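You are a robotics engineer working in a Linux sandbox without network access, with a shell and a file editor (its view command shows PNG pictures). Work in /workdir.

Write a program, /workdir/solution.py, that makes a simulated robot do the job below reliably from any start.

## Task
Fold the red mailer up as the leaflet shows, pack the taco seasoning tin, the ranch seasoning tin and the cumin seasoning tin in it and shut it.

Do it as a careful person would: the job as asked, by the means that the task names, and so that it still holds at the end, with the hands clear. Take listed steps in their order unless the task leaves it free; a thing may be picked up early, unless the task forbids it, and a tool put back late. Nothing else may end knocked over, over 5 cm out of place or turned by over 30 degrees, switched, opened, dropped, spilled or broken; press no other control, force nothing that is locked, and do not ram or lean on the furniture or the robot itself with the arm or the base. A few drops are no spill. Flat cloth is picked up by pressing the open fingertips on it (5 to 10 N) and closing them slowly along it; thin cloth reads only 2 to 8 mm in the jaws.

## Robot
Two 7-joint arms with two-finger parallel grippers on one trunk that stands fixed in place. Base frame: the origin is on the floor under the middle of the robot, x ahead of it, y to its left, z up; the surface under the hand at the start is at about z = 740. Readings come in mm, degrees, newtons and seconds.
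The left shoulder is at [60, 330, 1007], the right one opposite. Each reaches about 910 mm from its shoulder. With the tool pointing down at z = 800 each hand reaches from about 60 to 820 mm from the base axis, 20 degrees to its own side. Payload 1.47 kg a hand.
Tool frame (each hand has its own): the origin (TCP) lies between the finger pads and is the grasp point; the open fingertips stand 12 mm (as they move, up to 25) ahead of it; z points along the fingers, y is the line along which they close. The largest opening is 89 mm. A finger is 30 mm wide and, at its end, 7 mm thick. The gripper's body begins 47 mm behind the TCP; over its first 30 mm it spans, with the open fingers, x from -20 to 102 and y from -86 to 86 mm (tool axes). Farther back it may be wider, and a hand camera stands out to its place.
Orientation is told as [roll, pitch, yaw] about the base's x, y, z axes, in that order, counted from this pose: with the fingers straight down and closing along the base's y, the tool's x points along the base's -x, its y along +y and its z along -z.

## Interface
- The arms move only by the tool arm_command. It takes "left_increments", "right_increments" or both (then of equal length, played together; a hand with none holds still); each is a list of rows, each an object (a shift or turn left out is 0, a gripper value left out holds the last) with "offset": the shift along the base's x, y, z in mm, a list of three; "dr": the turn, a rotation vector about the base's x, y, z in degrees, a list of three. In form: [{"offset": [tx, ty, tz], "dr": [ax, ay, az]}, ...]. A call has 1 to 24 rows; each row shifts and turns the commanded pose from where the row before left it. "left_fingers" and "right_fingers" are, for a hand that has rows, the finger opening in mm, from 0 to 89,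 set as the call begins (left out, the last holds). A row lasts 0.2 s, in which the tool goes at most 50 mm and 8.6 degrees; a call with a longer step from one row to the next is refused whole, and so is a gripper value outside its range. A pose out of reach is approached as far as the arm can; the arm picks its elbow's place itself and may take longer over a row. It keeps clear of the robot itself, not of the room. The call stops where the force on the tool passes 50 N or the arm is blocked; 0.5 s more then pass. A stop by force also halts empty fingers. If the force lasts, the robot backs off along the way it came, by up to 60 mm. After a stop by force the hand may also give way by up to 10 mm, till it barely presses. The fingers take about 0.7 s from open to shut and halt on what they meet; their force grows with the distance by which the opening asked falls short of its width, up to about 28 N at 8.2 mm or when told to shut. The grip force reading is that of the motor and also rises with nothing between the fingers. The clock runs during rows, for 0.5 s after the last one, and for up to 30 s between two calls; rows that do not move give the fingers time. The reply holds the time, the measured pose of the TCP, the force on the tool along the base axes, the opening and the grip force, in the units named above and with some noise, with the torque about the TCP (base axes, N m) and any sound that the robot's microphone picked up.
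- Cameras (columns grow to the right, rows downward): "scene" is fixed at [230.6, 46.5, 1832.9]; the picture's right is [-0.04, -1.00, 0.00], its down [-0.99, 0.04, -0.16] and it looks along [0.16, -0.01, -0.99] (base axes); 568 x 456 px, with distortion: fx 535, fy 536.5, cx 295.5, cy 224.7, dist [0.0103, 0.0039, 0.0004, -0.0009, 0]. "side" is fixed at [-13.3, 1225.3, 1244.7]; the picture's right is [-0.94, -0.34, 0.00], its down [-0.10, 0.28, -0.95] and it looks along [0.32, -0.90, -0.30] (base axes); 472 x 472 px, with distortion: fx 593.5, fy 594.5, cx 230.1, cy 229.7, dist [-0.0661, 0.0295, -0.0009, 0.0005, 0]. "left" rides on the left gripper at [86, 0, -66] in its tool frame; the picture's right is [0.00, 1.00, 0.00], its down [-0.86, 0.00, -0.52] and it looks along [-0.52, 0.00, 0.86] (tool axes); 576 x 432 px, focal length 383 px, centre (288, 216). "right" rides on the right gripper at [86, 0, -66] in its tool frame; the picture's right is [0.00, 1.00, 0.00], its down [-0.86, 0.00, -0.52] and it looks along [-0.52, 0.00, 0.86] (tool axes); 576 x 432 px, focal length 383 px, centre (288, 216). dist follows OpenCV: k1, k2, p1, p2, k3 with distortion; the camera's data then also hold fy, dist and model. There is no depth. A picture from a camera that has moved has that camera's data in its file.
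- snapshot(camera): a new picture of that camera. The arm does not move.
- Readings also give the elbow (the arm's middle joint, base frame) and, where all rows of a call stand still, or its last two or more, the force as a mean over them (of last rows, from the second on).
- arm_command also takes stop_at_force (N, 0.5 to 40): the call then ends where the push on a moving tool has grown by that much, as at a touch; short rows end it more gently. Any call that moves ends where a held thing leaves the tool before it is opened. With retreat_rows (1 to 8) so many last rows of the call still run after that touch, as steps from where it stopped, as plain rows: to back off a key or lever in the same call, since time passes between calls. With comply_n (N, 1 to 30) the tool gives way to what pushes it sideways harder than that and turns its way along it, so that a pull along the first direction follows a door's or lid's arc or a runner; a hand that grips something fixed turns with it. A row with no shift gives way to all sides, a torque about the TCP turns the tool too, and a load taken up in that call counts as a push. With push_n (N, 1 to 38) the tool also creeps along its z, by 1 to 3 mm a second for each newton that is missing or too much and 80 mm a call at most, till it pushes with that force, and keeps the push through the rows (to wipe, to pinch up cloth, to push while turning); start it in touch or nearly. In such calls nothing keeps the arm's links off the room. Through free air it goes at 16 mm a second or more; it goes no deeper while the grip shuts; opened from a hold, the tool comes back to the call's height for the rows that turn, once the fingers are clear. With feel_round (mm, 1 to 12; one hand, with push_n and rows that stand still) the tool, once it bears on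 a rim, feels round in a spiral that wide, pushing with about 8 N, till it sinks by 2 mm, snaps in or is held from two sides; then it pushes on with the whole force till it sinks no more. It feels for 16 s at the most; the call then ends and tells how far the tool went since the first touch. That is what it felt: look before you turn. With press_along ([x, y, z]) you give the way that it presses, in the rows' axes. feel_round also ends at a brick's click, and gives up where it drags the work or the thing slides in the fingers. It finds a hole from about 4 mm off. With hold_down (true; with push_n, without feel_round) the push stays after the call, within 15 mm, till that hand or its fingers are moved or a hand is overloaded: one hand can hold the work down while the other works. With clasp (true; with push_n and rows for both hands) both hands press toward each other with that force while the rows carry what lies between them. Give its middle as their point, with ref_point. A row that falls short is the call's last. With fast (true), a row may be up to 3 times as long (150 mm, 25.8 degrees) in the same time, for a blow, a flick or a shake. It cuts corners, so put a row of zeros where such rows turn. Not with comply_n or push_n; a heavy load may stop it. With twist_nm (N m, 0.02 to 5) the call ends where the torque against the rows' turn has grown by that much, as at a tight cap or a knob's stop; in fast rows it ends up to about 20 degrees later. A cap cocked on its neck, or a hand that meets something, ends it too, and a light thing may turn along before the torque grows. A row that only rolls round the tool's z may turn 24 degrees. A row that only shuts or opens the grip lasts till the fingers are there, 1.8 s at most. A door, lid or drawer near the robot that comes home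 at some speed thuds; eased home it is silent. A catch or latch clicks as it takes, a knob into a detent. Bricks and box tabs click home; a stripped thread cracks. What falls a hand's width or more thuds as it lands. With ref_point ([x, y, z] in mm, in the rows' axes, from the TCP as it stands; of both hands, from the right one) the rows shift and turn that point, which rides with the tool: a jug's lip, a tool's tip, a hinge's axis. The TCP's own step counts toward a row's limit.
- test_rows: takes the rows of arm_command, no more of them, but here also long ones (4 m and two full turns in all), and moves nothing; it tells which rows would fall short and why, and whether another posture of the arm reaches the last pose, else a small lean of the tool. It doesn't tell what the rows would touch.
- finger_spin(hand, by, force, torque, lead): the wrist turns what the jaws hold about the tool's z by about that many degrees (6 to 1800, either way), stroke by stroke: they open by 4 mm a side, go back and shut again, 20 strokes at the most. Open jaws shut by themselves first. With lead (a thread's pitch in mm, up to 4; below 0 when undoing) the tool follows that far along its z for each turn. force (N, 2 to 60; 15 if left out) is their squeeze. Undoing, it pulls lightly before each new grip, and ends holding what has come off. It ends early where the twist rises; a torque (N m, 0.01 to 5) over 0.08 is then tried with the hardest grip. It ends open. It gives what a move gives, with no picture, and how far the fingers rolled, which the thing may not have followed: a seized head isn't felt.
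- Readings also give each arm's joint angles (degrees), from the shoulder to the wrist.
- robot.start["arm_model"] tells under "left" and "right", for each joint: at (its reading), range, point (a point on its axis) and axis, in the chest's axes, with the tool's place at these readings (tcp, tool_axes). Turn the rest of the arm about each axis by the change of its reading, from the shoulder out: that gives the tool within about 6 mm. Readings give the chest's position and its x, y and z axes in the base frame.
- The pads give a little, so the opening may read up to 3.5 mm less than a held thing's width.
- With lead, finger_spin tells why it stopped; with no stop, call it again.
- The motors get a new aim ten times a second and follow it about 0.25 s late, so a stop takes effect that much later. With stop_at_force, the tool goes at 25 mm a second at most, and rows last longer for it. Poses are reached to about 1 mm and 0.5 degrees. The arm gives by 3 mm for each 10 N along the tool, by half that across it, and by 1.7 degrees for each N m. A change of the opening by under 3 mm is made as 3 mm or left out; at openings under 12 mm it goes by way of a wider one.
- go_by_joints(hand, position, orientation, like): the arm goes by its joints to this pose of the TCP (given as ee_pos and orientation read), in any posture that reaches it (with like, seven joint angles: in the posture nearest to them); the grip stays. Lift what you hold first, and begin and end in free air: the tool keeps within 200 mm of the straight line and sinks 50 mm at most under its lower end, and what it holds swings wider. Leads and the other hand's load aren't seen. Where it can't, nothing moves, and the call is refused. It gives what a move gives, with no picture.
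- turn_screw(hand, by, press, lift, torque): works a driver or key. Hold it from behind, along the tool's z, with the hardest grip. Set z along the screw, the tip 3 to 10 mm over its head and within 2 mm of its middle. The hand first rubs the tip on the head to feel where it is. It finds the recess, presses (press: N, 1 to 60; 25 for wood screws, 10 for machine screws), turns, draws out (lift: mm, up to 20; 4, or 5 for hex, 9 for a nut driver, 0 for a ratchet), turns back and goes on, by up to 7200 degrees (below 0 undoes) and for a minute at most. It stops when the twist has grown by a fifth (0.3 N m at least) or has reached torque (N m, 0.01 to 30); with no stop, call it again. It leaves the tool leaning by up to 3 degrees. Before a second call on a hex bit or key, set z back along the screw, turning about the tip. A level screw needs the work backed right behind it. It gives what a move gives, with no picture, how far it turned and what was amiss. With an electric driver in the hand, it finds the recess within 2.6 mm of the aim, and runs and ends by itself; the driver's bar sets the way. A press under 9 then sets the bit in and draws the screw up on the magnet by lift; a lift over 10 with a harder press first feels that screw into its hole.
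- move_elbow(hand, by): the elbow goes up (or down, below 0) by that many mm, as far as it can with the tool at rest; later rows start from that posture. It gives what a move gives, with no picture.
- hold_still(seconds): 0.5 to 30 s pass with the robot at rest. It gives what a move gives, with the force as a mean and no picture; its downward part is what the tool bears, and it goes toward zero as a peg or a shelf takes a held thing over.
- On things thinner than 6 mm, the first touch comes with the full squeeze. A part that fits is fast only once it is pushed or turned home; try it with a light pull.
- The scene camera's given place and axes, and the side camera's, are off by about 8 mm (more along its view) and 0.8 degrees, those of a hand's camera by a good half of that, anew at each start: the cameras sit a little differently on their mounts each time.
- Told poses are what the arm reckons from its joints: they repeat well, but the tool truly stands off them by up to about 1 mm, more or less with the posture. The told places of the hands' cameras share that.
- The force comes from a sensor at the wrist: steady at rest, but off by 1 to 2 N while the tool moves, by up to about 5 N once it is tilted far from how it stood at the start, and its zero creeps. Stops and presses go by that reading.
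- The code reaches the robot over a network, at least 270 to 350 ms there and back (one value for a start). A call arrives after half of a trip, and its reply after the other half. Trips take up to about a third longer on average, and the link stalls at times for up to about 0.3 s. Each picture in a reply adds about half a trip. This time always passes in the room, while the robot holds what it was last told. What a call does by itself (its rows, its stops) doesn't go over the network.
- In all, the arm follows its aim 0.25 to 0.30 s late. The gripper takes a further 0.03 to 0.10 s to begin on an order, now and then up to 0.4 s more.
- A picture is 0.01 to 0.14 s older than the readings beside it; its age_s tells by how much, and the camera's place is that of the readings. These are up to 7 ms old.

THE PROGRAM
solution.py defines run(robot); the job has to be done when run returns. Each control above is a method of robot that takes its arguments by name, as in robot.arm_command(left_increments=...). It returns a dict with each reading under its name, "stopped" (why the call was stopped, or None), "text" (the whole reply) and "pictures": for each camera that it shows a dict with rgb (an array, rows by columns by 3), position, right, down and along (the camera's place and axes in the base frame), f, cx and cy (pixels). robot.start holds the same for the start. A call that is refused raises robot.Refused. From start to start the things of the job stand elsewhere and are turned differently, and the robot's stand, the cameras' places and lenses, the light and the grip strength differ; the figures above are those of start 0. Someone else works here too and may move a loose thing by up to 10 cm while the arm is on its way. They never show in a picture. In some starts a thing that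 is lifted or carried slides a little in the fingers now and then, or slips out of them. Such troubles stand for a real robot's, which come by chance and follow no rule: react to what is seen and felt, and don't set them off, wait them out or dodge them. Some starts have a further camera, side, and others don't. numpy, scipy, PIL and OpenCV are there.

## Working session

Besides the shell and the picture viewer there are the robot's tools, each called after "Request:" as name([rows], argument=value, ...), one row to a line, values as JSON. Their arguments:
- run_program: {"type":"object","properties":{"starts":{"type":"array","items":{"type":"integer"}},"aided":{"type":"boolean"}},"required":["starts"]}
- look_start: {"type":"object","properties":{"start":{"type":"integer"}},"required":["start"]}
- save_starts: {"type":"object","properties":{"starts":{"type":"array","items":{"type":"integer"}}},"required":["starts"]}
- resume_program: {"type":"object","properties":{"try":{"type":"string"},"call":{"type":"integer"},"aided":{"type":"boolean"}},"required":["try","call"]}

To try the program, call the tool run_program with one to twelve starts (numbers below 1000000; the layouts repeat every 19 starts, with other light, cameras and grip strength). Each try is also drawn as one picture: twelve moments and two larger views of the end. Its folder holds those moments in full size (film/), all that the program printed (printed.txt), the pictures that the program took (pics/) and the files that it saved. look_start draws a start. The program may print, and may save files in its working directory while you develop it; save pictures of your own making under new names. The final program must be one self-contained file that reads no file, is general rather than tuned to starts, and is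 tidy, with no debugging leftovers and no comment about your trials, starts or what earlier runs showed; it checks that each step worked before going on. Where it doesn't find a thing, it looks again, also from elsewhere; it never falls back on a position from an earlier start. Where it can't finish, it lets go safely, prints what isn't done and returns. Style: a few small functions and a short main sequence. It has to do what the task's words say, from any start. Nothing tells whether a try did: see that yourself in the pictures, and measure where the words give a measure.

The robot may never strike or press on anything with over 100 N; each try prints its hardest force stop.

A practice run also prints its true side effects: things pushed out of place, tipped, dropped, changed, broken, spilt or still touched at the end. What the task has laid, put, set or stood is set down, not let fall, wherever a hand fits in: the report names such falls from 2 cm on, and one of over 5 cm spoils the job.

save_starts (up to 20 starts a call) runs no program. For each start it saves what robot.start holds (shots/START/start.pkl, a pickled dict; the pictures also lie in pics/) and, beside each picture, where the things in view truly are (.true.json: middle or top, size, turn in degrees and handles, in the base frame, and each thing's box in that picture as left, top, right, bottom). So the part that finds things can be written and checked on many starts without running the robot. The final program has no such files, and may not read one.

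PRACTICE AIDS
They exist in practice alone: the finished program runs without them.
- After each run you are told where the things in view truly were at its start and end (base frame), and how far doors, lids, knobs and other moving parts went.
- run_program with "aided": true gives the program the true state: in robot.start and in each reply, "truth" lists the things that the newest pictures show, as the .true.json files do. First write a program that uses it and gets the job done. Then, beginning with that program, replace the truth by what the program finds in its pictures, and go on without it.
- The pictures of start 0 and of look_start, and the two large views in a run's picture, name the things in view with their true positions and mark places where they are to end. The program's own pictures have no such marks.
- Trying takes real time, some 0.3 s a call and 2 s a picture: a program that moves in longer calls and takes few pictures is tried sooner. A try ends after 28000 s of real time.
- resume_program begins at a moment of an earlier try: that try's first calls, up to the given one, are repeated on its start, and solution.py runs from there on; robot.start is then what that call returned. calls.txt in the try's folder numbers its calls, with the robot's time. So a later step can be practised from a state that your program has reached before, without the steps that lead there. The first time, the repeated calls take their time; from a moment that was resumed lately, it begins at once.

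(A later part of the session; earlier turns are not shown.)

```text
truly, parts that move: red mailer right back ear turns from 90 (shut) to 0 (open) degrees: 0 at the start, -6.8 to 158.7 on the way, 89.6 at the end; red mailer right wall top turns from 90 (shut) to 0 (open) degrees: 0 at the start, 0 to 98.2 on the way, 82.8 at the end; red mailer right inner wall turns from 90 (shut) to 0 (open) degrees: 0 at the start, 0 to 108.9 on the way, 96.5 at the end; red mailer right outer wall turns from 90 (shut) to 0 (open) degrees: 0 at the start, -0.4 to 91.1 on the way, 89.6 at the end; red mailer right lid wing turns from 90 (shut) to 0 (open) degrees: 0 at the start, -1.3 to 167.3 on the way, 91.3 at the end; red mailer left lid wing turns from 90 (shut) to 0 (open) degrees: 0 at the start, 0 to 167.9 on the way, 91.6 at the end; red mailer back wall turns from 90 (shut) to 0 (open) degrees: -0 at the start, -0 to 139.1 on the way, 90.7 at the end; red mailer right front ear turns from 90 (shut) to 0 (open) degrees: -0 at the start, -0 to 171.2 on the way, 89.5 at the end
= fold_wing True L(-220.2,-17.2,150.3)F(0.0,0.0,0.0) R(19.8,66.9,194.3)F(-0.1,-0.2,-0.1) B=91 Lbe=90 Lfe=90 Li=97 Lw=92 Lo=90 Lt=82 Lid=-5 Rw=91 Rt=83 T=3
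   TEXT 350 left hand out of reach, approached as far as the arm can: row 1
351 722s press L(-95.0,-24.2,68.5)F(0.1,-2.6,13.9) B=91 F=90 Lbe=90 Lfe=90 Li=96 Lw=92 Lo=90 Lt=83 Lid=-4 Rw=91 T=3 box(-2,-0)/-0
352 725s tuck R(18.9,139.0,156.2)F(0.1,0.3,5.2) L(-95.1,-23.4,68.8)F(-0.1,-0.9,13.0) B=86 F=90 Lbe=90 Lfe=90 Li=96 Lw=92 Lo=90 Lt=83 Lid=-40 Rw=91 T=104 box(-2,1)/-0
357   look (346.2,-2.7,273.7) by (-0.1,0.1,-0.3) len (826,824) lid=-17/-18.0 tuck=52/53.4 err(1.7,0.1,-0.3)
357 729s == fold_tuck True R(19.6,64.3,238.3)F(0.0,0.0,0.0) L(-94.9,-24.8,68.7)F(0.1,-0.6,12.9) B=90 F=90 Lbe=90 Lfe=90 Li=96 Lw=92 Lo=90 Lt=83 Lid=-18 Rw=91 T=53 box(-2,-0)/0
361 746s lid R(24.8,-7.8,105.7)F(0.6,-0.5,4.8) L(-94.9,-24.7,68.8)F(-0.0,-0.3,12.9) F=90 Lbe=90 Lfe=90 Li=96 Lw=95 Lo=90 Lt=84 Lid=42 Rw=91 Rt=83 T=110 box(-2,-0)/0
362 748s lid R(24.7,-17.2,79.4)F(1.5,-0.1,5.2) L(-95.0,-24.7,68.7)F(-0.3,-0.5,12.9) F=90 Lbe=90 Lfe=90 Li=96 Lw=102 Lo=90 Lt=84 Lid=64 Rw=91 Rt=83 T=111 box(-2,-0)/0
   TEXT 364 left hand out of reach, approached as far as the arm can: row 1
   TEXT 365 stopped in row 8 (right hand): the held thing left the tool; the commanded pose is now the measured one
366 756s taken R(25.5,-18.3,75.2)F(0.3,-0.1,-1.2) L(-57.0,-24.6,101.4)F(0.9,0.9,1.5) F=89 Lfe=90 Li=96 Lw=92 Lo=90 Lt=84 Lid=72 Ri=96 Rw=91 Rt=83 T=102 box(-0,4)/0
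367 760s clear R(200.2,-20.0,169.6)F(0.0,0.0,0.0) L(-57.3,-24.8,101.2)F(-0.5,0.0,1.2) B=91 F=89 Lbe=90 Lfe=90 Li=96 Lw=92 Lo=90 Lt=84 Lid=72 Rt=83 T=102 box(-0,4)/0
368 763s down R(200.0,-20.0,169.6)F(0.1,-0.0,0.0) L(-56.7,-24.8,76.5)F(0.0,-0.9,2.0) B=91 F=89 Lbe=90 Lfe=90 Li=96 Lw=92 Lo=90 Lt=84 Lid=85 Rt=83 T=94 box(-0,4)/0
370 766s press L(-57.7,-25.3,65.4)F(-3.1,-1.7,15.9) B=91 F=89 Lbe=90 Lfe=90 Li=96 Lw=92 Lo=90 Lt=84 Lid=91 Rt=83 T=88 box(-0,4)/0
   TEXT 374 left hand out of reach, approached as far as the arm can: row 1
377   look (350.1,-2.9,274.1) by (0.6,3.7,0.4) len (1232,876,1232) lid=87/None tuck=90/None err(0.9,0.0,0.1)
377 779s == shut_lid True R(199.3,-25.0,169.6)F(-0.1,-0.2,0.3) L(-220.8,-21.6,170.0)F(0.0,0.0,0.0) Lfe=90 Li=96 Lw=92 Lo=90 Lt=84 Rbe=90 Rfe=90 Ri=96 Rw=91 Ro=90 Rt=83
The mailer is folded, packed and shut.
384 790s end L(-329.5,53.8,260.2)F(-0.1,0.0,-0.1) R(329.2,6.9,260.1)F(0.0,0.0,0.0) Lbe=90 Li=96 Lw=92 Lo=90 Lt=84 Rbe=90 Rfe=90 Ri=96 Rw=91 Ro=90 Rt=83

start 20: the program ran to its end; ended at 792 s after 390 calls; force stops 0; side effects: none; picture: runs/051_start20/film.png
truly, at the start (base frame, mm): red mailer middle [394.0, 101.0, 741.0], turned -98.0 degrees; taco seasoning tin middle [573.0, 355.0, 757.0], turned 45.0 degrees; red mailer inside top [398.0, 100.0, 743.0], turned -98.0 degrees; ranch seasoning tin middle [733.0, 273.0, 757.0], turned 158.0 degrees; cumin seasoning tin middle [562.0, -131.0, 757.0], turned 104.0 degrees; red mailer right back ear middle [466.0, -39.0, 741.0], turned to 0.0 degrees (shut 90.0, open 0.0); red mailer right outer wall middle [374.0, -33.0, 741.0], turned to 0.0 degrees (shut 90.0, open 0.0); red mailer right wall top middle [369.0, -67.0, 741.0], turned to 0.0 degrees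 (shut 90.0, open 0.0); red mailer right lid wing middle [560.0, -41.0, 741.0], turned to 0.0 degrees (shut 90.0, open 0.0); red mailer right inner wall middle [364.0, -101.0, 741.0], turned to 0.0 degrees (shut 90.0, open 0.0); red mailer back wall middle [486.0, 87.0, 741.0], turned to -0.0 degrees (shut 90.0, open 0.0); red mailer lid middle [576.0, 74.0, 741.0], turned to -0.0 degrees (shut 90.0, open 0.0); red mailer right front ear middle [284.0, -12.0, 741.0], turned to -0.0 degrees (shut 90.0, open 0.0); red mailer front wall middle [302.0, 115.0, 741.0], turned to 0.0 degrees (shut 90.0, open 0.0); red mailer tuck flap middle [663.0, 61.0, 741.0], turned to -0.0 degrees (shut 90.0, open 0.0); red mailer left outer wall middle [414.0, 234.0, 741.0], turned to 0.0 degrees (shut 90.0, open 0.0)
truly, at the end (base frame, mm): red mailer middle [401.0, -7.0, 741.0], turned -82.0 degrees; taco seasoning tin middle [423.0, 32.0, 760.0], turned -1.0 degrees; red mailer inside top [405.0, -6.0, 743.0], turned -82.0 degrees; ranch seasoning tin middle [432.0, -40.0, 760.0], turned 121.0 degrees; cumin seasoning tin middle [375.0, -10.0, 760.0], turned 133.0 degrees; red mailer right wall top middle [415.0, -106.0, 805.0], turned to 82.5 degrees (shut 90.0, open 0.0); red mailer left wall top middle [387.0, 93.0, 805.0], turned to 83.6 degrees (shut 90.0, open 0.0); red mailer right front ear middle [381.0, -111.0, 772.0], turned to 89.5 degrees (shut 90.0, open 0.0); red mailer right outer wall middle [416.0, -109.0, 773.0], turned to 89.6 degrees (shut 90.0, open 0.0); red mailer right inner wall middle [415.0, -102.0, 774.0], turned to 96.8 degrees (shut 90.0, open 0.0); red mailer right lid wing middle [415.0, -97.0, 779.0], turned to 91.9 degrees (shut 90.0, open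 0.0); red mailer right back ear middle [449.0, -101.0, 771.0], turned to 89.6 degrees (shut 90.0, open 0.0); red mailer left outer wall middle [387.0, 96.0, 773.0], turned to 89.6 degrees (shut 90.0, open 0.0); red mailer left back ear middle [421.0, 97.0, 771.0], turned to 89.6 degrees (shut 90.0, open 0.0); red mailer left inner wall middle [388.0, 89.0, 774.0], turned to 95.7 degrees (shut 90.0, open 0.0); red mailer left lid wing middle [389.0, 84.0, 779.0], turned to 91.2 degrees (shut 90.0, open 0.0)
truly, parts that move: red mailer right back ear turns from 90 (shut) to 0 (open) degrees: 0 at the start, -6.6 to 162.6 on the way, 89.6 at the end; red mailer right outer wall turns from 90 (shut) to 0 (open) degrees: 0 at the start, -0.7 to 91 on the way, 89.6 at the end; red mailer right wall top turns from 90 (shut) to 0 (open) degrees: 0 at the start, 0 to 98.3 on the way, 82.5 at the end; red mailer right lid wing turns from 90 (shut) to 0 (open) degrees: 0 at the start, -1.4 to 169.7 on the way, 91.9 at the end; red mailer right inner wall turns from 90 (shut) to 0 (open) degrees: 0 at the start, 0 to 106.7 on the way, 96.8 at the end; red mailer back wall turns from 90 (shut) to 0 (open) degrees: -0 at the start, -0 to 138.9 on the way, 91 at the end; red mailer lid turns from 90 (shut) to 0 (open) degrees: -0 at the start, -39.8 to 91.3 on the way, 91.3 at the end; red mailer right front ear turns from 90 (shut) to 0 (open) degrees: -0 at the start, -0 to 170.5 on the way, 89.5 at the end
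 Rt=82 T=2 box(0,-2)/-1
355   look (398.0,-7.1,277.4) by (0.3,-1.1,0.5) len (1662,1546) left wing=94/91.2 err(0.2,1.0,0.4)
355 715s == fold_wing True L(-220.8,-16.6,149.9)F(0.0,0.0,0.0) R(19.9,63.4,193.8)F(-0.4,0.2,2.1) B=91 Lbe=90 Lfe=90 Li=96 Lw=91 Lo=90 Lt=83 Lid=-4 Rw=92 Rt=82 T=2
   TEXT 357 left hand out of reach, approached as far as the arm can: row 1
358 725s press L(-95.4,-24.9,68.1)F(-0.6,-1.9,13.1) B=91 F=90 Lbe=90 Lfe=90 Li=96 Lw=91 Lo=90 Lt=83 Lid=-4 Rw=92 T=2 box(1,-2)/-0
359 728s tuck R(18.5,139.5,156.7)F(-2.7,-2.7,7.1) L(-95.2,-23.5,68.1)F(-0.3,1.3,11.5) B=87 F=90 Lbe=90 Lfe=90 Li=96 Lw=91 Lo=90 Lt=84 Lid=-40 Rw=92 T=103
364   look (399.1,-7.0,277.3) by (0.2,-0.3,-0.1) len (961,959) lid=-18/-18.0 tuck=52/53.1 err(-0.0,0.1,0.3)
364 732s == fold_tuck True R(19.9,63.4,238.8)F(0.0,0.0,0.0) L(-95.6,-24.9,68.0)F(-0.3,0.1,12.4) B=90 F=90 Lbe=90 Lfe=90 Li=96 Lw=91 Lo=90 Lt=84 Lid=-18 Rw=92 T=53
368 748s lid R(24.2,-8.4,105.4)F(0.0,-0.7,4.0) L(-95.8,-24.7,67.8)F(0.1,0.4,12.2) F=90 Lbe=90 Lfe=90 Li=96 Lw=93 Lo=90 Lt=84 Lid=43 Rw=92 Rt=82 T=108
369 751s lid R(24.1,-17.0,79.8)F(0.2,-1.4,6.0) L(-95.8,-24.7,67.8)F(0.1,0.5,12.2) F=90 Lbe=90 Lfe=90 Li=96 Lw=98 Lo=90 Lt=84 Lid=63 Rw=92 Rt=82 T=109
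   TEXT 371 left hand out of reach, approached as far as the arm can: row 1
   TEXT 372 stopped in row 8 (right hand): the held thing left the tool; the commanded pose is now the measured one
373 758s taken R(25.1,-18.5,75.7)F(0.1,-1.8,-1.6) L(-56.8,-24.9,100.8)F(0.4,1.4,1.9) F=89 Lfe=90 Li=96 Lw=91 Lo=90 Lt=84 Lid=71 Ri=97 Rw=92 Rt=82 T=102 box(1,3)/1
374 762s clear R(200.8,-19.7,170.0)F(0.0,0.0,0.0) L(-57.0,-25.1,100.8)F(-0.0,-0.1,0.7) B=91 F=89 Lbe=90 Lfe=90 Li=96 Lw=91 Lo=90 Lt=84 Lid=72 Rt=82 T=102 box(0,2)/1
375 765s down R(200.6,-19.7,170.0)F(-0.4,0.1,0.2) L(-56.7,-25.0,75.6)F(-0.1,-0.8,0.4) B=91 F=89 Lbe=90 Lfe=90 Li=96 Lw=91 Lo=90 Lt=84 Lid=85 Rt=82 T=94 box(0,2)/1
377 768s press L(-57.2,-25.4,64.5)F(-0.1,-1.0,12.6) B=91 F=89 Lbe=90 Lfe=90 Li=96 Lw=91 Lo=90 Lt=84 Lid=91 Rt=82 T=88 box(0,2)/1
383   look (402.0,-6.2,278.3) by (-0.2,2.9,1.0) len (1284,899,1284) lid=87/None tuck=90/None err(-0.7,1.1,0.3)
383 780s == shut_lid True R(200.3,-26.1,170.0)F(-0.1,0.0,0.1) L(-220.2,-18.5,170.3)F(0.0,0.0,0.0) Lfe=90 Li=96 Lw=91 Lo=90 Lt=84 Rbe=90 Rfe=90 Ri=97 Rw=92 Ro=90 Rt=82
The mailer is folded, packed and shut.
390 790s end L(-335.9,26.0,259.5)F(-0.5,0.3,-0.3) R(316.9,-68.8,259.5)F(0.0,0.0,0.0) Lbe=90 Li=96 Lw=91 Lo=90 Lt=84 Rbe=90 Rfe=90 Ri=97 Rw=92 Ro=90 Rt=82

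start 21: the program ran to its end; ended at 807 s after 409 calls; force stops 0; side effects: none; picture: runs/051_start21/film.png
truly, at the start (base frame, mm): red mailer middle [512.0, -2.0, 741.0], turned -111.0 degrees; taco seasoning tin middle [701.0, 188.0, 757.0], turned -115.0 degrees; red mailer inside top [516.0, -4.0, 743.0], turned -111.0 degrees; ranch seasoning tin middle [651.0, 357.0, 757.0], turned 38.0 degrees; cumin seasoning tin middle [817.0, -230.0, 757.0], turned -176.0 degrees; red mailer right outer wall middle [462.0, -128.0, 741.0], turned to 0.0 degrees (shut 90.0, open 0.0); red mailer right wall top middle [450.0, -160.0, 741.0], turned to 0.0 degrees (shut 90.0, open 0.0); red mailer right front ear middle [380.0, -87.0, 741.0], turned to -0.0 degrees (shut 90.0, open 0.0); red mailer right inner wall middle [437.0, -192.0, 741.0], turned to 0.0 degrees (shut 90.0, open 0.0); red mailer right back ear middle [551.0, -154.0, 741.0], turned to 0.0 degrees (shut 90.0, open 0.0); red mailer front wall middle [426.0, 32.0, 741.0], turned to 0.0 degrees (shut 90.0, open 0.0); red mailer back wall middle [599.0, -36.0, 741.0], turned to -0.0 degrees (shut 90.0, open 0.0); red mailer right lid wing middle [642.0, -178.0, 741.0], turned to 0.0 degrees (shut 90.0, open 0.0); red mailer left front ear middle [473.0, 150.0, 741.0], turned to -0.0 degrees (shut 90.0, open 0.0); red mailer lid middle [684.0, -70.0, 741.0], turned to -0.0 degrees (shut 90.0, open 0.0); red mailer left outer wall middle [561.0, 123.0, 741.0], turned to 0.0 degrees (shut 90.0, open 0.0)
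truly, at the end (base frame, mm): red mailer middle [450.0, -3.0, 741.0], turned -87.0 degrees; taco seasoning tin middle [475.0, 35.0, 760.0], turned -149.0 degrees; red mailer inside top [454.0, -3.0, 743.0], turned -87.0 degrees; ranch seasoning tin middle [479.0, -39.0, 760.0], turned -9.0 degrees; cumin seasoning tin middle [418.0, -4.0, 760.0], turned -131.0 degrees; red mailer right wall top middle [455.0, -103.0, 805.0], turned to 82.2 degrees (shut 90.0, open 0.0); red mailer left wall top middle [446.0, 97.0, 805.0], turned to 83.5 degrees (shut 90.0, open 0.0); red mailer right front ear middle [421.0, -105.0, 772.0], turned to 89.5 degrees (shut 90.0, open 0.0); red mailer right outer wall middle [455.0, -106.0, 773.0], turned to 89.6 degrees (shut 90.0, open 0.0); red mailer right inner wall middle [455.0, -99.0, 774.0], turned to 97.1 degrees (shut 90.0, open 0.0); red mailer right lid wing middle [455.0, -95.0, 779.0], turned to 90.9 degrees (shut 90.0, open 0.0); red mailer left front ear middle [411.0, 95.0, 772.0], turned to 89.5 degrees (shut 90.0, open 0.0); red mailer left outer wall middle [445.0, 100.0, 773.0], turned to 89.6 degrees (shut 90.0, open 0.0); red mailer right back ear middle [489.0, -101.0, 771.0], turned to 89.6 degrees (shut 90.0, open 0.0); red mailer left inner wall middle [446.0, 93.0, 774.0], turned to 95.8 degrees (shut 90.0, open 0.0); red mailer left lid wing middle [447.0, 88.0, 779.0], turned to 92.4 degrees (shut 90.0, open 0.0)
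truly, parts that move: red mailer right outer wall turns from 90 (shut) to 0 (open) degrees: 0 at the start, -0.2 to 91 on the way, 89.6 at the end; red mailer right wall top turns from 90 (shut) to 0 (open) degrees: 0 at the start, 0 to 98.3 on the way, 82.2 at the end; red mailer right front ear turns from 90 (shut) to 0 (open) degrees: -0 at the start, -0 to 168.2 on the way, 89.5 at the end; red mailer right inner wall turns from 90 (shut) to 0 (open) degrees: 0 at the start, 0 to 109.1 on the way, 97.1 at the end; red mailer right back ear turns from 90 (shut) to 0 (open) degrees: 0 at the start, -6.8 to 161.1 on the way, 89.6 at the end; red mailer front wall turns from 90 (shut) to 0 (open) degrees: 0 at the start, 0 to 111.6 on the way, 89.4 at the end; red mailer back wall turns from 90 (shut) to 0 (open) degrees: -0 at the start, -0 to 139.1 on the way, 90.8 at the end; red mailer right lid wing turns from 90 (shut) to 0 (open) degrees: 0 at the start, -1.3 to 168.2 on the way, 90.9 at the end
Rt=82 T=2
371 727s wing pinched 10.4 L(-61.6,58.5,140.2)F(1.3,1.7,-0.6) R(18.6,63.2,194.2)F(-1.3,-2.2,0.2) B=91 Lbe=90 Lfe=90 Li=96 Lw=170 Lo=90 Lt=83 Lid=-5 Rw=91 Rt=82 T=3 box(-1,-5)/1
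375   look (447.6,-2.8,272.4) by (0.1,-2.2,-0.1) len (1602,1471) left wing=85/92.5 err(0.9,0.6,0.4)
375 731s == fold_wing True L(-220.8,-17.3,150.1)F(0.0,0.0,0.0) R(18.6,66.1,194.3)F(0.5,-0.4,1.1) B=91 Lbe=90 Lfe=90 Li=96 Lw=92 Lo=90 Lt=83 Lid=-4 Rw=91 Rt=82 T=3
378 741s press L(-95.8,-25.0,68.3)F(0.6,-0.6,14.1) B=91 F=90 Lbe=90 Lfe=90 Li=96 Lw=92 Lo=90 Lt=83 Lid=-4 Rw=91 T=3
379 745s tuck R(18.5,139.5,156.2)F(-1.9,-0.7,5.2) L(-95.9,-24.6,68.3)F(0.7,0.2,13.6) B=86 F=90 Lbe=90 Lfe=90 Li=96 Lw=92 Lo=90 Lt=83 Lid=-40 Rw=91 T=104
384   look (447.2,-3.0,271.9) by (0.3,-0.8,-0.5) len (1169,1168) lid=-18/-17.8 tuck=52/53.4 err(1.0,0.2,-0.1)
384 748s == fold_tuck True R(19.3,65.8,238.3)F(0.0,0.0,0.0) L(-95.8,-25.0,68.3)F(0.4,0.1,13.8) B=90 F=90 Lbe=90 Lfe=90 Li=96 Lw=92 Lo=90 Lt=84 Lid=-18 Rw=91 T=53
388 765s lid R(24.0,-8.7,105.8)F(-0.5,0.0,3.6) L(-95.9,-25.0,68.3)F(0.4,-0.1,13.6) F=90 Lbe=90 Lfe=90 Li=96 Lw=93 Lo=90 Lt=84 Lid=43 Rw=91 Rt=82 T=109
389 767s lid R(23.9,-17.8,78.7)F(-0.7,-0.2,3.4) L(-95.9,-25.0,68.3)F(0.3,-0.1,13.7) F=90 Lbe=90 Lfe=90 Li=96 Lw=97 Lo=90 Lt=84 Lid=64 Rw=91 Rt=82 T=109
   TEXT 391 stopped in row 7 (right hand): the held thing left the tool; the commanded pose is now the measured one
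392 773s taken R(24.8,-18.7,75.6)F(0.4,0.1,-1.5) L(-56.3,-24.7,101.4)F(-0.3,-0.4,2.5) F=89 Lfe=90 Li=96 Lw=92 Lo=90 Lt=84 Lid=72 Ri=97 Rw=91 Rt=82 T=102 box(0,3)/1
393 777s clear R(200.0,-20.4,170.1)F(0.0,0.0,0.0) L(-56.2,-24.5,101.0)F(-0.3,-0.1,1.7) B=91 F=89 Lbe=90 Lfe=90 Li=96 Lw=92 Lo=90 Lt=84 Lid=72 Rt=82 T=102 box(0,3)/1
394 780s down R(199.7,-20.4,170.0)F(0.1,-0.1,0.1) L(-56.3,-25.4,75.9)F(0.4,-0.5,1.2) B=91 F=89 Lbe=90 Lfe=90 Li=96 Lw=92 Lo=90 Lt=84 Lid=85 Rt=82 T=94 box(0,3)/1
396 783s press L(-57.3,-25.3,65.2)F(-1.1,-1.7,12.5) B=91 F=89 Lbe=90 Lfe=90 Li=96 Lw=92 Lo=90 Lt=84 Lid=91 Rt=82 T=88 box(0,3)/1
402   look (450.8,-3.7,272.7) by (1.0,3.6,0.8) len (1433,1037,1433) lid=88/None tuck=90/None err(0.8,0.8,-0.3)
402 795s == shut_lid True R(198.4,-26.6,170.0)F(0.3,0.1,0.2) L(-221.2,-20.3,170.9)F(0.0,0.0,0.0) Lfe=90 Li=96 Lw=92 Lo=90 Lt=84 Rbe=90 Rfe=90 Ri=97 Rw=91 Ro=90 Rt=82
The mailer is folded, packed and shut.
409 805s end L(-336.5,-55.4,259.8)F(0.0,0.0,-0.4) R(322.3,-86.4,259.1)F(0.0,0.0,0.0) Lfe=90 Li=96 Lw=92 Lo=90 Lt=84 Rbe=90 Rfe=90 Ri=97 Rw=91 Ro=90 Rt=82

start 24: the program ran to its end; ended at 765 s after 386 calls; force stops 0; side effects: none; picture: runs/051_start24/film.png
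truly, at the start (base frame, mm): red mailer middle [408.0, 124.0, 741.0], turned -108.0 degrees; taco seasoning tin middle [572.0, 380.0, 757.0], turned -49.0 degrees; red mailer inside top [412.0, 123.0, 743.0], turned -108.0 degrees; ranch seasoning tin middle [684.0, 246.0, 757.0], turned -150.0 degrees; cumin seasoning tin middle [446.0, -171.0, 757.0], turned 168.0 degrees; red mailer right back ear middle [456.0, -25.0, 741.0], turned to 0.0 degrees (shut 90.0, open 0.0); red mailer left inner wall middle [471.0, 319.0, 741.0], turned to 0.0 degrees (shut 90.0, open 0.0); red mailer right lid wing middle [549.0, -42.0, 741.0], turned to 0.0 degrees (shut 90.0, open 0.0); red mailer right wall top middle [356.0, -37.0, 741.0], turned to 0.0 degrees (shut 90.0, open 0.0); red mailer right outer wall middle [367.0, -4.0, 741.0], turned to 0.0 degrees (shut 90.0, open 0.0); red mailer right inner wall middle [346.0, -70.0, 741.0], turned to 0.0 degrees (shut 90.0, open 0.0); red mailer left wall top middle [461.0, 286.0, 741.0], turned to 0.0 degrees (shut 90.0, open 0.0); red mailer left front ear middle [360.0, 274.0, 741.0], turned to -0.0 degrees (shut 90.0, open 0.0); red mailer left outer wall middle [450.0, 253.0, 741.0], turned to 0.0 degrees (shut 90.0, open 0.0); red mailer back wall middle [497.0, 96.0, 741.0], turned to -0.0 degrees (shut 90.0, open 0.0); red mailer lid middle [584.0, 68.0, 741.0], turned to -0.0 degrees (shut 90.0, open 0.0)
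truly, at the end (base frame, mm): red mailer middle [448.0, -3.0, 741.0], turned -84.0 degrees; taco seasoning tin middle [475.0, 35.0, 760.0], turned -96.0 degrees; red mailer inside top [452.0, -3.0, 743.0], turned -84.0 degrees; ranch seasoning tin middle [481.0, -38.0, 760.0], turned 174.0 degrees; cumin seasoning tin middle [420.0, -8.0, 760.0], turned -162.0 degrees; red mailer right wall top middle [458.0, -103.0, 805.0], turned to 81.5 degrees (shut 90.0, open 0.0); red mailer left wall top middle [438.0, 96.0, 805.0], turned to 82.7 degrees (shut 90.0, open 0.0); red mailer right front ear middle [424.0, -107.0, 772.0], turned to 89.5 degrees (shut 90.0, open 0.0); red mailer right outer wall middle [459.0, -106.0, 773.0], turned to 89.6 degrees (shut 90.0, open 0.0); red mailer right inner wall middle [458.0, -99.0, 774.0], turned to 97.8 degrees (shut 90.0, open 0.0); red mailer right lid wing middle [458.0, -94.0, 779.0], turned to 91.2 degrees (shut 90.0, open 0.0); red mailer left outer wall middle [438.0, 100.0, 773.0], turned to 89.6 degrees (shut 90.0, open 0.0); red mailer left front ear middle [404.0, 93.0, 772.0], turned to 89.5 degrees (shut 90.0, open 0.0); red mailer left inner wall middle [439.0, 92.0, 774.0], turned to 96.6 degrees (shut 90.0, open 0.0); red mailer left lid wing middle [440.0, 88.0, 779.0], turned to 91.3 degrees (shut 90.0, open 0.0); red mailer right back ear middle [492.0, -100.0, 771.0], turned to 89.6 degrees (shut 90.0, open 0.0)
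truly, parts that move: red mailer right back ear turns from 90 (shut) to 0 (open) degrees: 0 at the start, -5.4 to 160.1 on the way, 89.6 at the end; red mailer left inner wall turns from 90 (shut) to 0 (open) degrees: 0 at the start, 0 to 109.1 on the way, 96.6 at the end; red mailer right lid wing turns from 90 (shut) to 0 (open) degrees: 0 at the start, -1.3 to 168.6 on the way, 91.2 at the end; red mailer right wall top turns from 90 (shut) to 0 (open) degrees: 0 at the start, 0 to 98.2 on the way, 81.5 at the end; red mailer right outer wall turns from 90 (shut) to 0 (open) degrees: 0 at the start, -0.1 to 91 on the way, 89.6 at the end; red mailer right inner wall turns from 90 (shut) to 0 (open) degrees: 0 at the start, 0 to 109 on the way, 97.8 at the end; red mailer left wall top turns from 90 (shut) to 0 (open) degrees: 0 at the start, -0.2 to 98.2 on the way, 82.7 at the end; red mailer left front ear turns from 90 (shut) to 0 (open) degrees: -0 at the start, -0 to 157.7 on the way, 89.5 at the end
-3 Rbe=90 Ri=98 Rw=91 Ro=90 Rt=81 T=2 box(-1,-2)/0
349 689s wing pinched 12.5 L(-61.8,58.8,139.7)F(0.5,-1.5,0.4) R(19.0,63.2,193.7)F(-0.4,0.5,1.5) B=91 Lbe=90 Lfe=90 Li=97 Lw=168 Lo=90 Lt=83 Lid=-5 Rw=91 Rt=81 T=4 box(-2,-4)/-1
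353   look (444.1,-4.4,275.0) by (0.2,-2.1,0.2) len (1326,1292) left wing=82/91.3 BADANGLE err(0.5,1.0,-0.0)
353 693s == fold_wing True L(-219.3,-16.2,149.8)F(0.0,0.0,0.0) R(19.4,64.9,193.8)F(-0.2,-0.4,1.0) B=91 Lbe=90 Lfe=90 Li=97 Lw=91 Lo=90 Lt=83 Lid=-4 Rw=91 Rt=81 T=3
356 702s press L(-95.8,-25.3,68.7)F(0.9,-2.4,14.6) B=91 F=90 Lbe=90 Lfe=90 Li=97 Lw=91 Lo=90 Lt=83 Lid=-4 Rw=91 T=3
357 706s tuck R(18.5,139.1,156.0)F(-0.3,-1.1,5.3) L(-96.0,-24.6,68.7)F(0.5,-0.1,14.6) B=86 F=90 Lbe=90 Lfe=90 Li=97 Lw=91 Lo=90 Lt=83 Lid=-39 Rw=91 T=103
362   look (446.0,-4.4,274.4) by (0.6,1.2,-0.5) len (867,866) lid=-17/-17.4 tuck=51/53.1 err(1.7,2.8,-0.6) BADPOSE
362 710s == fold_tuck True R(19.1,63.6,238.1)F(0.0,0.0,0.0) L(-96.1,-27.4,68.6)F(-0.0,-0.3,14.9) B=90 F=90 Lbe=90 Lfe=90 Li=97 Lw=91 Lo=90 Lt=83 Lid=-17 Rw=91 T=53 box(-2,-3)/1
366 725s lid R(24.0,-8.4,106.0)F(-1.0,-1.1,4.4) L(-96.3,-27.5,68.6)F(-0.4,-0.3,14.7) F=90 Lbe=90 Lfe=90 Li=97 Lw=93 Lo=90 Lt=83 Lid=41 Rw=91 Rt=82 T=111 box(-2,-3)/1
367 727s lid R(23.7,-16.5,80.8)F(-1.4,0.5,6.2) L(-96.4,-27.5,68.6)F(-0.3,0.1,14.4) F=90 Lbe=90 Lfe=90 Li=97 Lw=96 Lo=90 Lt=83 Lid=61 Rw=91 Rt=82 T=113 box(-2,-3)/1
369 732s taken R(24.7,-19.5,75.1)F(-2.1,-3.1,0.2) L(-57.0,-24.1,101.7)F(0.9,1.9,2.3) F=90 Lfe=90 Li=97 Lw=91 Lo=90 Lt=83 Lid=71 Ri=98 Rw=91 Rt=82 T=104
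370 736s clear R(200.5,-19.6,169.4)F(0.0,0.0,0.0) L(-57.1,-23.7,101.1)F(-0.2,0.0,1.3) B=91 F=90 Lbe=90 Lfe=90 Li=97 Lw=91 Lo=90 Lt=83 Lid=71 Rt=82 T=102 box(-1,2)/2
371 738s down R(200.0,-19.6,169.4)F(0.0,0.0,0.1) L(-56.7,-24.5,76.6)F(0.5,-0.3,2.4) B=91 F=90 Lbe=90 Lfe=90 Li=97 Lw=91 Lo=90 Lt=83 Lid=85 Rt=82 T=94 box(-1,2)/2
373 742s press L(-57.6,-24.1,65.5)F(-0.8,-2.2,13.1) B=91 F=89 Lbe=90 Lfe=90 Li=97 Lw=91 Lo=90 Lt=83 Lid=91 Rt=82 T=88 box(-1,2)/2
379   look (449.7,-4.4,276.0) by (0.6,3.8,1.5) len (1140,764,1141) lid=86/None tuck=92/None err(1.6,1.5,-0.0)
379 753s == shut_lid True R(198.7,-28.7,169.4)F(-0.2,0.1,0.0) L(-221.1,-17.9,169.9)F(0.0,0.0,0.0) Lfe=90 Li=97 Lw=91 Lo=90 Lt=83 Rbe=90 Rfe=90 Ri=98 Rw=91 Ro=90 Rt=82 box(-2,-2)/0
The mailer is folded, packed and shut.
386 763s end L(-339.3,-34.9,259.6)F(-0.1,0.1,-0.3) R(317.0,-103.1,258.8)F(0.0,0.0,0.0) Lfe=90 Li=97 Lw=91 Lo=90 Lt=83 Rbe=90 Rfe=90 Ri=98 Rw=91 Ro=90 Rt=82 box(-2,-2)/0

start 26: the program ran to its end; ended at 864 s after 441 calls; force stops 0; side effects: none; picture: runs/051_start26/film.png
truly, at the start (base frame, mm): red mailer middle [537.0, 122.0, 741.0], turned 143.0 degrees; taco seasoning tin middle [724.0, 381.0, 757.0], turned -30.0 degrees; red mailer inside top [534.0, 119.0, 743.0], turned 143.0 degrees; ranch seasoning tin middle [344.0, 408.0, 757.0], turned 57.0 degrees; cumin seasoning tin middle [529.0, -196.0, 757.0], turned -79.0 degrees; red mailer right front ear middle [490.0, 272.0, 741.0], turned to -0.0 degrees (shut 90.0, open 0.0); red mailer right inner wall middle [373.0, 244.0, 741.0], turned to 0.0 degrees (shut 90.0, open 0.0); red mailer right wall top middle [401.0, 224.0, 741.0], turned to 0.0 degrees (shut 90.0, open 0.0); red mailer right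 outer wall middle [429.0, 203.0, 741.0], turned to 0.0 degrees (shut 90.0, open 0.0); red mailer front wall middle [592.0, 196.0, 741.0], turned to 0.0 degrees (shut 90.0, open 0.0); red mailer right back ear middle [380.0, 125.0, 741.0], turned to 0.0 degrees (shut 90.0, open 0.0); red mailer lid middle [426.0, -26.0, 741.0], turned to -0.0 degrees (shut 90.0, open 0.0); red mailer tuck flap middle [373.0, -96.0, 741.0], turned to -0.0 degrees (shut 90.0, open 0.0); red mailer right lid wing middle [333.0, 43.0, 741.0], turned to 0.0 degrees (shut 90.0, open 0.0); red mailer back wall middle [481.0, 47.0, 741.0], turned to -0.0 degrees (shut 90.0, open 0.0); red mailer left lid wing middle [518.0, -96.0, 741.0], turned to 0.0 degrees (shut 90.0, open 0.0)
truly, at the end (base frame, mm): red mailer middle [402.0, -3.0, 741.0], turned -85.0 degrees; taco seasoning tin middle [424.0, 35.0, 760.0], turned -77.0 degrees; red mailer inside top [406.0, -3.0, 743.0], turned -85.0 degrees; ranch seasoning tin middle [432.0, -37.0, 760.0], turned -5.0 degrees; cumin seasoning tin middle [373.0, -6.0, 760.0], turned -39.0 degrees; red mailer right wall top middle [410.0, -103.0, 805.0], turned to 83.0 degrees (shut 90.0, open 0.0); red mailer left wall top middle [393.0, 96.0, 805.0], turned to 82.5 degrees (shut 90.0, open 0.0); red mailer right front ear middle [376.0, -106.0, 772.0], turned to 89.5 degrees (shut 90.0, open 0.0); red mailer right outer wall middle [410.0, -107.0, 773.0], turned to 89.6 degrees (shut 90.0, open 0.0); red mailer right inner wall middle [410.0, -100.0, 774.0], turned to 96.3 degrees (shut 90.0, open 0.0); red mailer right lid wing middle [410.0, -95.0, 779.0], turned to 90.6 degrees (shut 90.0, open 0.0); red mailer right back ear middle [443.0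, -100.0, 771.0], turned to 89.6 degrees (shut 90.0, open 0.0); red mailer left outer wall middle [393.0, 100.0, 773.0], turned to 89.6 degrees (shut 90.0, open 0.0); red mailer left inner wall middle [394.0, 93.0, 774.0], turned to 96.8 degrees (shut 90.0, open 0.0); red mailer left back ear middle [427.0, 99.0, 771.0], turned to 89.6 degrees (shut 90.0, open 0.0); red mailer left lid wing middle [395.0, 87.0, 779.0], turned to 93.6 degrees (shut 90.0, open 0.0)
truly, parts that move: red mailer right front ear turns from 90 (shut) to 0 (open) degrees: -0 at the start, -0 to 169.7 on the way, 89.5 at the end; red mailer right inner wall turns from 90 (shut) to 0 (open) degrees: 0 at the start, 0 to 108.2 on the way, 96.3 at the end; red mailer right wall top turns from 90 (shut) to 0 (open) degrees: 0 at the start, 0 to 98.2 on the way, 83 at the end; red mailer right outer wall turns from 90 (shut) to 0 (open) degrees: 0 at the start, -0.1 to 91 on the way, 89.6 at the end; red mailer front wall turns from 90 (shut) to 0 (open) degrees: 0 at the start, -0.3 to 114.6 on the way, 89.4 at the end; red mailer right back ear turns from 90 (shut) to 0 (open) degrees: 0 at the start, -6.8 to 160.3 on the way, 89.6 at the end; red mailer lid turns from 90 (shut) to 0 (open) degrees: -0 at the start, -39.5 to 91.5 on the way, 91.5 at the end; red mailer tuck flap turns from 90 (shut) to 0 (open) degrees: -0 at the start, -0 to 109.9 on the way, 88.1 at the end
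81s wing pinched 9.9 L(-61.3,58.6,140.4)F(1.0,0.0,0.2) R(19.2,62.8,193.8)F(-2.1,-0.7,0.2) B=91 Lbe=90 Lfe=90 Li=97 Lw=172 Lo=90 Lt=82 Lid=-4 Rw=91 Rt=83 T=3 box(-2,-4)/-0
407   look (397.4,-4.3,274.4) by (-0.2,-2.5,-0.1) len (1520,1383) left wing=83/93.6 BADANGLE err(1.3,0.3,0.4)
407 785s == fold_wing True L(-219.2,-17.3,150.3)F(0.0,0.0,0.0) R(19.8,66.0,193.8)F(0.1,-0.2,0.5) B=91 Lbe=90 Lfe=90 Li=97 Lw=94 Lo=90 Lt=82 Lid=-4 Rw=91 Rt=83 T=3
410 796s press L(-95.7,-25.9,68.7)F(-0.3,-1.7,15.9) B=91 F=90 Lbe=90 Lfe=90 Li=97 Lw=94 Lo=90 Lt=82 Lid=-4 Rw=91 T=3
411 799s tuck R(18.8,138.7,156.7)F(-0.4,-0.8,9.1) L(-95.8,-25.4,68.7)F(-0.1,-0.7,15.7) B=87 F=90 Lbe=90 Lfe=90 Li=97 Lw=94 Lo=90 Lt=82 Lid=-40 Rw=91 T=103
416   look (397.7,-4.5,274.2) by (0.3,-0.0,-0.2) len (1156,1155) lid=-18/-17.9 tuck=52/53.1 err(1.5,-0.4,0.2)
416 803s == fold_tuck True R(19.3,64.1,238.4)F(0.0,0.0,0.0) L(-95.9,-26.2,68.7)F(-0.3,-0.6,15.6) B=90 F=90 Lbe=90 Lfe=90 Li=97 Lw=94 Lo=90 Lt=82 Lid=-18 Rw=91 T=53
420 820s lid R(25.4,-8.5,104.4)F(0.2,1.1,2.7) L(-96.0,-26.0,68.6)F(-0.4,-0.4,15.1) F=90 Lbe=90 Lfe=90 Li=97 Lw=94 Lo=90 Lt=82 Lid=44 Rw=91 Rt=83 T=110
421 823s lid R(25.4,-18.1,77.6)F(0.1,0.5,4.2) L(-96.1,-26.0,68.6)F(-0.3,-0.2,15.2) F=90 Lbe=90 Lfe=90 Li=97 Lw=99 Lo=90 Lt=82 Lid=65 Rw=91 Rt=83 T=110
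   TEXT 423 stopped in row 8 (right hand): the held thing left the tool; the commanded pose is now the measured one
424 830s taken R(25.1,-18.5,74.6)F(0.7,-0.1,-1.2) L(-56.7,-24.8,101.0)F(-0.3,0.7,0.4) F=90 Lfe=90 Li=97 Lw=94 Lo=90 Lt=82 Lid=72 Ri=96 Rw=91 Rt=83 T=102 box(-1,3)/1
425 834s clear R(199.8,-20.2,169.8)F(0.0,0.0,0.0) L(-56.7,-24.9,101.0)F(-0.2,0.0,1.0) B=91 F=90 Lbe=90 Lfe=90 Li=97 Lw=94 Lo=90 Lt=82 Lid=72 Rt=83 T=102 box(-1,3)/1
426 836s down R(200.0,-20.3,169.6)F(0.1,-0.0,0.0) L(-56.5,-25.7,76.1)F(-0.1,-0.9,1.2) B=91 F=89 Lbe=90 Lfe=90 Li=97 Lw=94 Lo=90 Lt=82 Lid=85 Rt=83 T=94 box(-1,3)/1
428 840s press L(-57.0,-25.5,65.6)F(-0.3,-2.1,12.9) B=91 F=89 Lbe=90 Lfe=90 Li=97 Lw=94 Lo=90 Lt=82 Lid=91 Rt=83 T=88 box(-1,3)/1
434   look (401.5,-3.8,274.9) by (-0.2,3.6,0.7) len (934,834,935) lid=87/None tuck=90/None err(0.8,-0.6,-0.1)
434 852s == shut_lid True R(200.0,-26.3,169.6)F(0.3,0.8,-0.2) L(-219.4,-21.0,170.5)F(0.0,0.0,0.0) Lfe=90 Li=97 Lw=94 Lo=90 Lt=82 Rbe=90 Rfe=90 Ri=96 Rw=91 Ro=90 Rt=83
The mailer is folded, packed and shut.
441 862s end L(-334.5,7.1,260.0)F(0.8,0.0,-0.1) R(323.5,-48.9,260.5)F(0.0,0.0,0.0) Lbe=90 Li=97 Lw=94 Lo=90 Lt=82 Rbe=90 Rfe=90 Ri=96 Rw=91 Ro=90 Rt=83

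start 32: the program ran to its end; ended at 807 s after 418 calls; force stops 0; side effects: none; picture: runs/051_start32/film.png
truly, at the start (base frame, mm): red mailer middle [345.0, -13.0, 741.0], turned -109.0 degrees; taco seasoning tin middle [675.0, 61.0, 757.0], turned 157.0 degrees; red mailer inside top [349.0, -15.0, 743.0], turned -109.0 degrees; ranch seasoning tin middle [526.0, 261.0, 757.0], turned -123.0 degrees; cumin seasoning tin middle [567.0, -297.0, 757.0], turned -48.0 degrees; red mailer right lid wing middle [484.0, -182.0, 741.0], turned to 0.0 degrees (shut 90.0, open 0.0); red mailer right back ear middle [391.0, -163.0, 741.0], turned to 0.0 degrees (shut 90.0, open 0.0); red mailer left inner wall middle [410.0, 180.0, 741.0], turned to 0.0 degrees (shut 90.0, open 0.0); red mailer left wall top middle [399.0, 148.0, 741.0], turned to 0.0 degrees (shut 90.0, open 0.0); red mailer lid middle [520.0, -72.0, 741.0], turned to -0.0 degrees (shut 90.0, open 0.0); red mailer left outer wall middle [388.0, 115.0, 741.0], turned to 0.0 degrees (shut 90.0, open 0.0); red mailer back wall middle [433.0, -43.0, 741.0], turned to -0.0 degrees (shut 90.0, open 0.0); red mailer left back ear middle [472.0, 78.0, 741.0], turned to 0.0 degrees (shut 90.0, open 0.0); red mailer right outer wall middle [302.0, -141.0, 741.0], turned to 0.0 degrees (shut 90.0, open 0.0); red mailer right wall top middle [290.0, -174.0, 741.0], turned to 0.0 degrees (shut 90.0, open 0.0); red mailer tuck flap middle [603.0, -100.0, 741.0], turned to -0.0 degrees (shut 90.0, open 0.0)
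truly, at the end (base frame, mm): red mailer middle [387.0, -3.0, 741.0], turned -90.0 degrees; taco seasoning tin middle [414.0, 34.0, 760.0], turned 131.0 degrees; red mailer inside top [391.0, -3.0, 743.0], turned -90.0 degrees; ranch seasoning tin middle [415.0, -39.0, 760.0], turned -168.0 degrees; cumin seasoning tin middle [357.0, -2.0, 760.0], turned -3.0 degrees; red mailer right wall top middle [387.0, -103.0, 805.0], turned to 82.2 degrees (shut 90.0, open 0.0); red mailer left wall top middle [386.0, 98.0, 805.0], turned to 82.1 degrees (shut 90.0, open 0.0); red mailer right outer wall middle [387.0, -106.0, 773.0], turned to 89.6 degrees (shut 90.0, open 0.0); red mailer right lid wing middle [388.0, -94.0, 779.0], turned to 90.7 degrees (shut 90.0, open 0.0); red mailer right back ear middle [421.0, -103.0, 771.0], turned to 89.6 degrees (shut 90.0, open 0.0); red mailer left outer wall middle [386.0, 101.0, 773.0], turned to 89.6 degrees (shut 90.0, open 0.0); red mailer left inner wall middle [386.0, 94.0, 774.0], turned to 97.2 degrees (shut 90.0, open 0.0); red mailer left front ear middle [352.0, 97.0, 772.0], turned to 89.5 degrees (shut 90.0, open 0.0); red mailer left lid wing middle [387.0, 89.0, 779.0], turned to 91.9 degrees (shut 90.0, open 0.0); red mailer left back ear middle [420.0, 98.0, 771.0], turned to 89.6 degrees (shut 90.0, open 0.0); red mailer lid middle [387.0, -3.0, 802.0], turned to 91.3 degrees (shut 90.0, open 0.0)
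truly, parts that move: red mailer right lid wing turns from 90 (shut) to 0 (open) degrees: 0 at the start, -1.4 to 167.9 on the way, 90.7 at the end; red mailer right back ear turns from 90 (shut) to 0 (open) degrees: 0 at the start, -6.6 to 163.2 on the way, 89.6 at the end; red mailer left inner wall turns from 90 (shut) to 0 (open) degrees: 0 at the start, 0 to 108.4 on the way, 97.2 at the end; red mailer left wall top turns from 90 (shut) to 0 (open) degrees: 0 at the start, -0.3 to 98.3 on the way, 82.1 at the end; red mailer lid turns from 90 (shut) to 0 (open) degrees: -0 at the start, -38.5 to 91.3 on the way, 91.3 at the end; red mailer left outer wall turns from 90 (shut) to 0 (open) degrees: 0 at the start, -0.5 to 91.1 on the way, 89.6 at the end; red mailer back wall turns from 90 (shut) to 0 (open) degrees: -0 at the start, -0 to 138.9 on the way, 91 at the end; red mailer left back ear turns from 90 (shut) to 0 (open) degrees: 0 at the start, -6.6 to 163.2 on the way, 89.6 at the end
 Li=98 Lw=170 Lo=90 Lt=81 Lid=-5 Rw=91 Rt=82 T=4 box(-1,-6)/-0
385   look (382.9,-3.0,270.1) by (0.7,-3.4,-0.3) len (985,955) left wing=88/92.0 err(2.0,1.9,0.1)
385 734s == fold_wing True L(-220.2,-17.5,150.0)F(0.0,0.0,0.0) R(19.2,66.2,193.8)F(-0.1,-0.2,0.2) B=91 Lbe=90 Lfe=90 Li=98 Lw=92 Lo=90 Lt=81 Lid=-4 Rw=91 Rt=82 T=3 box(-2,-2)/-0
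387 742s press L(-95.7,-25.2,69.8)F(0.3,-2.9,14.5) B=91 F=90 Lbe=90 Lfe=90 Li=98 Lw=92 Lo=90 Lt=82 Lid=-4 Rw=91 T=3 box(-2,-1)/-0
388 746s tuck R(18.8,138.0,155.0)F(0.6,-0.5,4.4) L(-95.8,-23.8,69.8)F(0.2,-0.4,13.6) B=85 F=90 Lbe=90 Lfe=90 Li=97 Lw=92 Lo=90 Lt=82 Lid=-38 Rw=91 T=103 box(-2,0)/-0
393   look (383.1,-3.8,269.8) by (1.1,-1.3,-0.3) len (906,905) lid=-19/-17.4 tuck=51/53.1 err(1.8,0.1,-0.2)
393 750s == fold_tuck True R(18.8,64.8,237.7)F(0.0,0.0,0.0) L(-96.7,-24.4,69.7)F(-0.2,-0.1,13.7) B=89 F=90 Lbe=90 Lfe=90 Li=97 Lw=92 Lo=90 Lt=82 Lid=-17 Rw=91 T=53 box(-2,-0)/0
397 766s lid R(24.2,-8.4,106.0)F(-2.5,-0.2,3.8) L(-96.8,-24.3,69.7)F(-0.3,-0.2,13.4) F=90 Lbe=90 Lfe=90 Li=97 Lw=94 Lo=90 Lt=82 Lid=42 Rw=91 Rt=82 T=108 box(-2,-0)/0
398 768s lid R(24.2,-17.9,78.3)F(-1.3,0.1,3.8) L(-96.8,-24.3,69.7)F(-0.3,-0.2,13.4) F=90 Lbe=90 Lfe=90 Li=97 Lw=99 Lo=90 Lt=82 Lid=62 Rw=91 Rt=82 T=110 box(-2,-0)/0
   TEXT 400 stopped in row 8 (right hand): the held thing left the tool; the commanded pose is now the measured one
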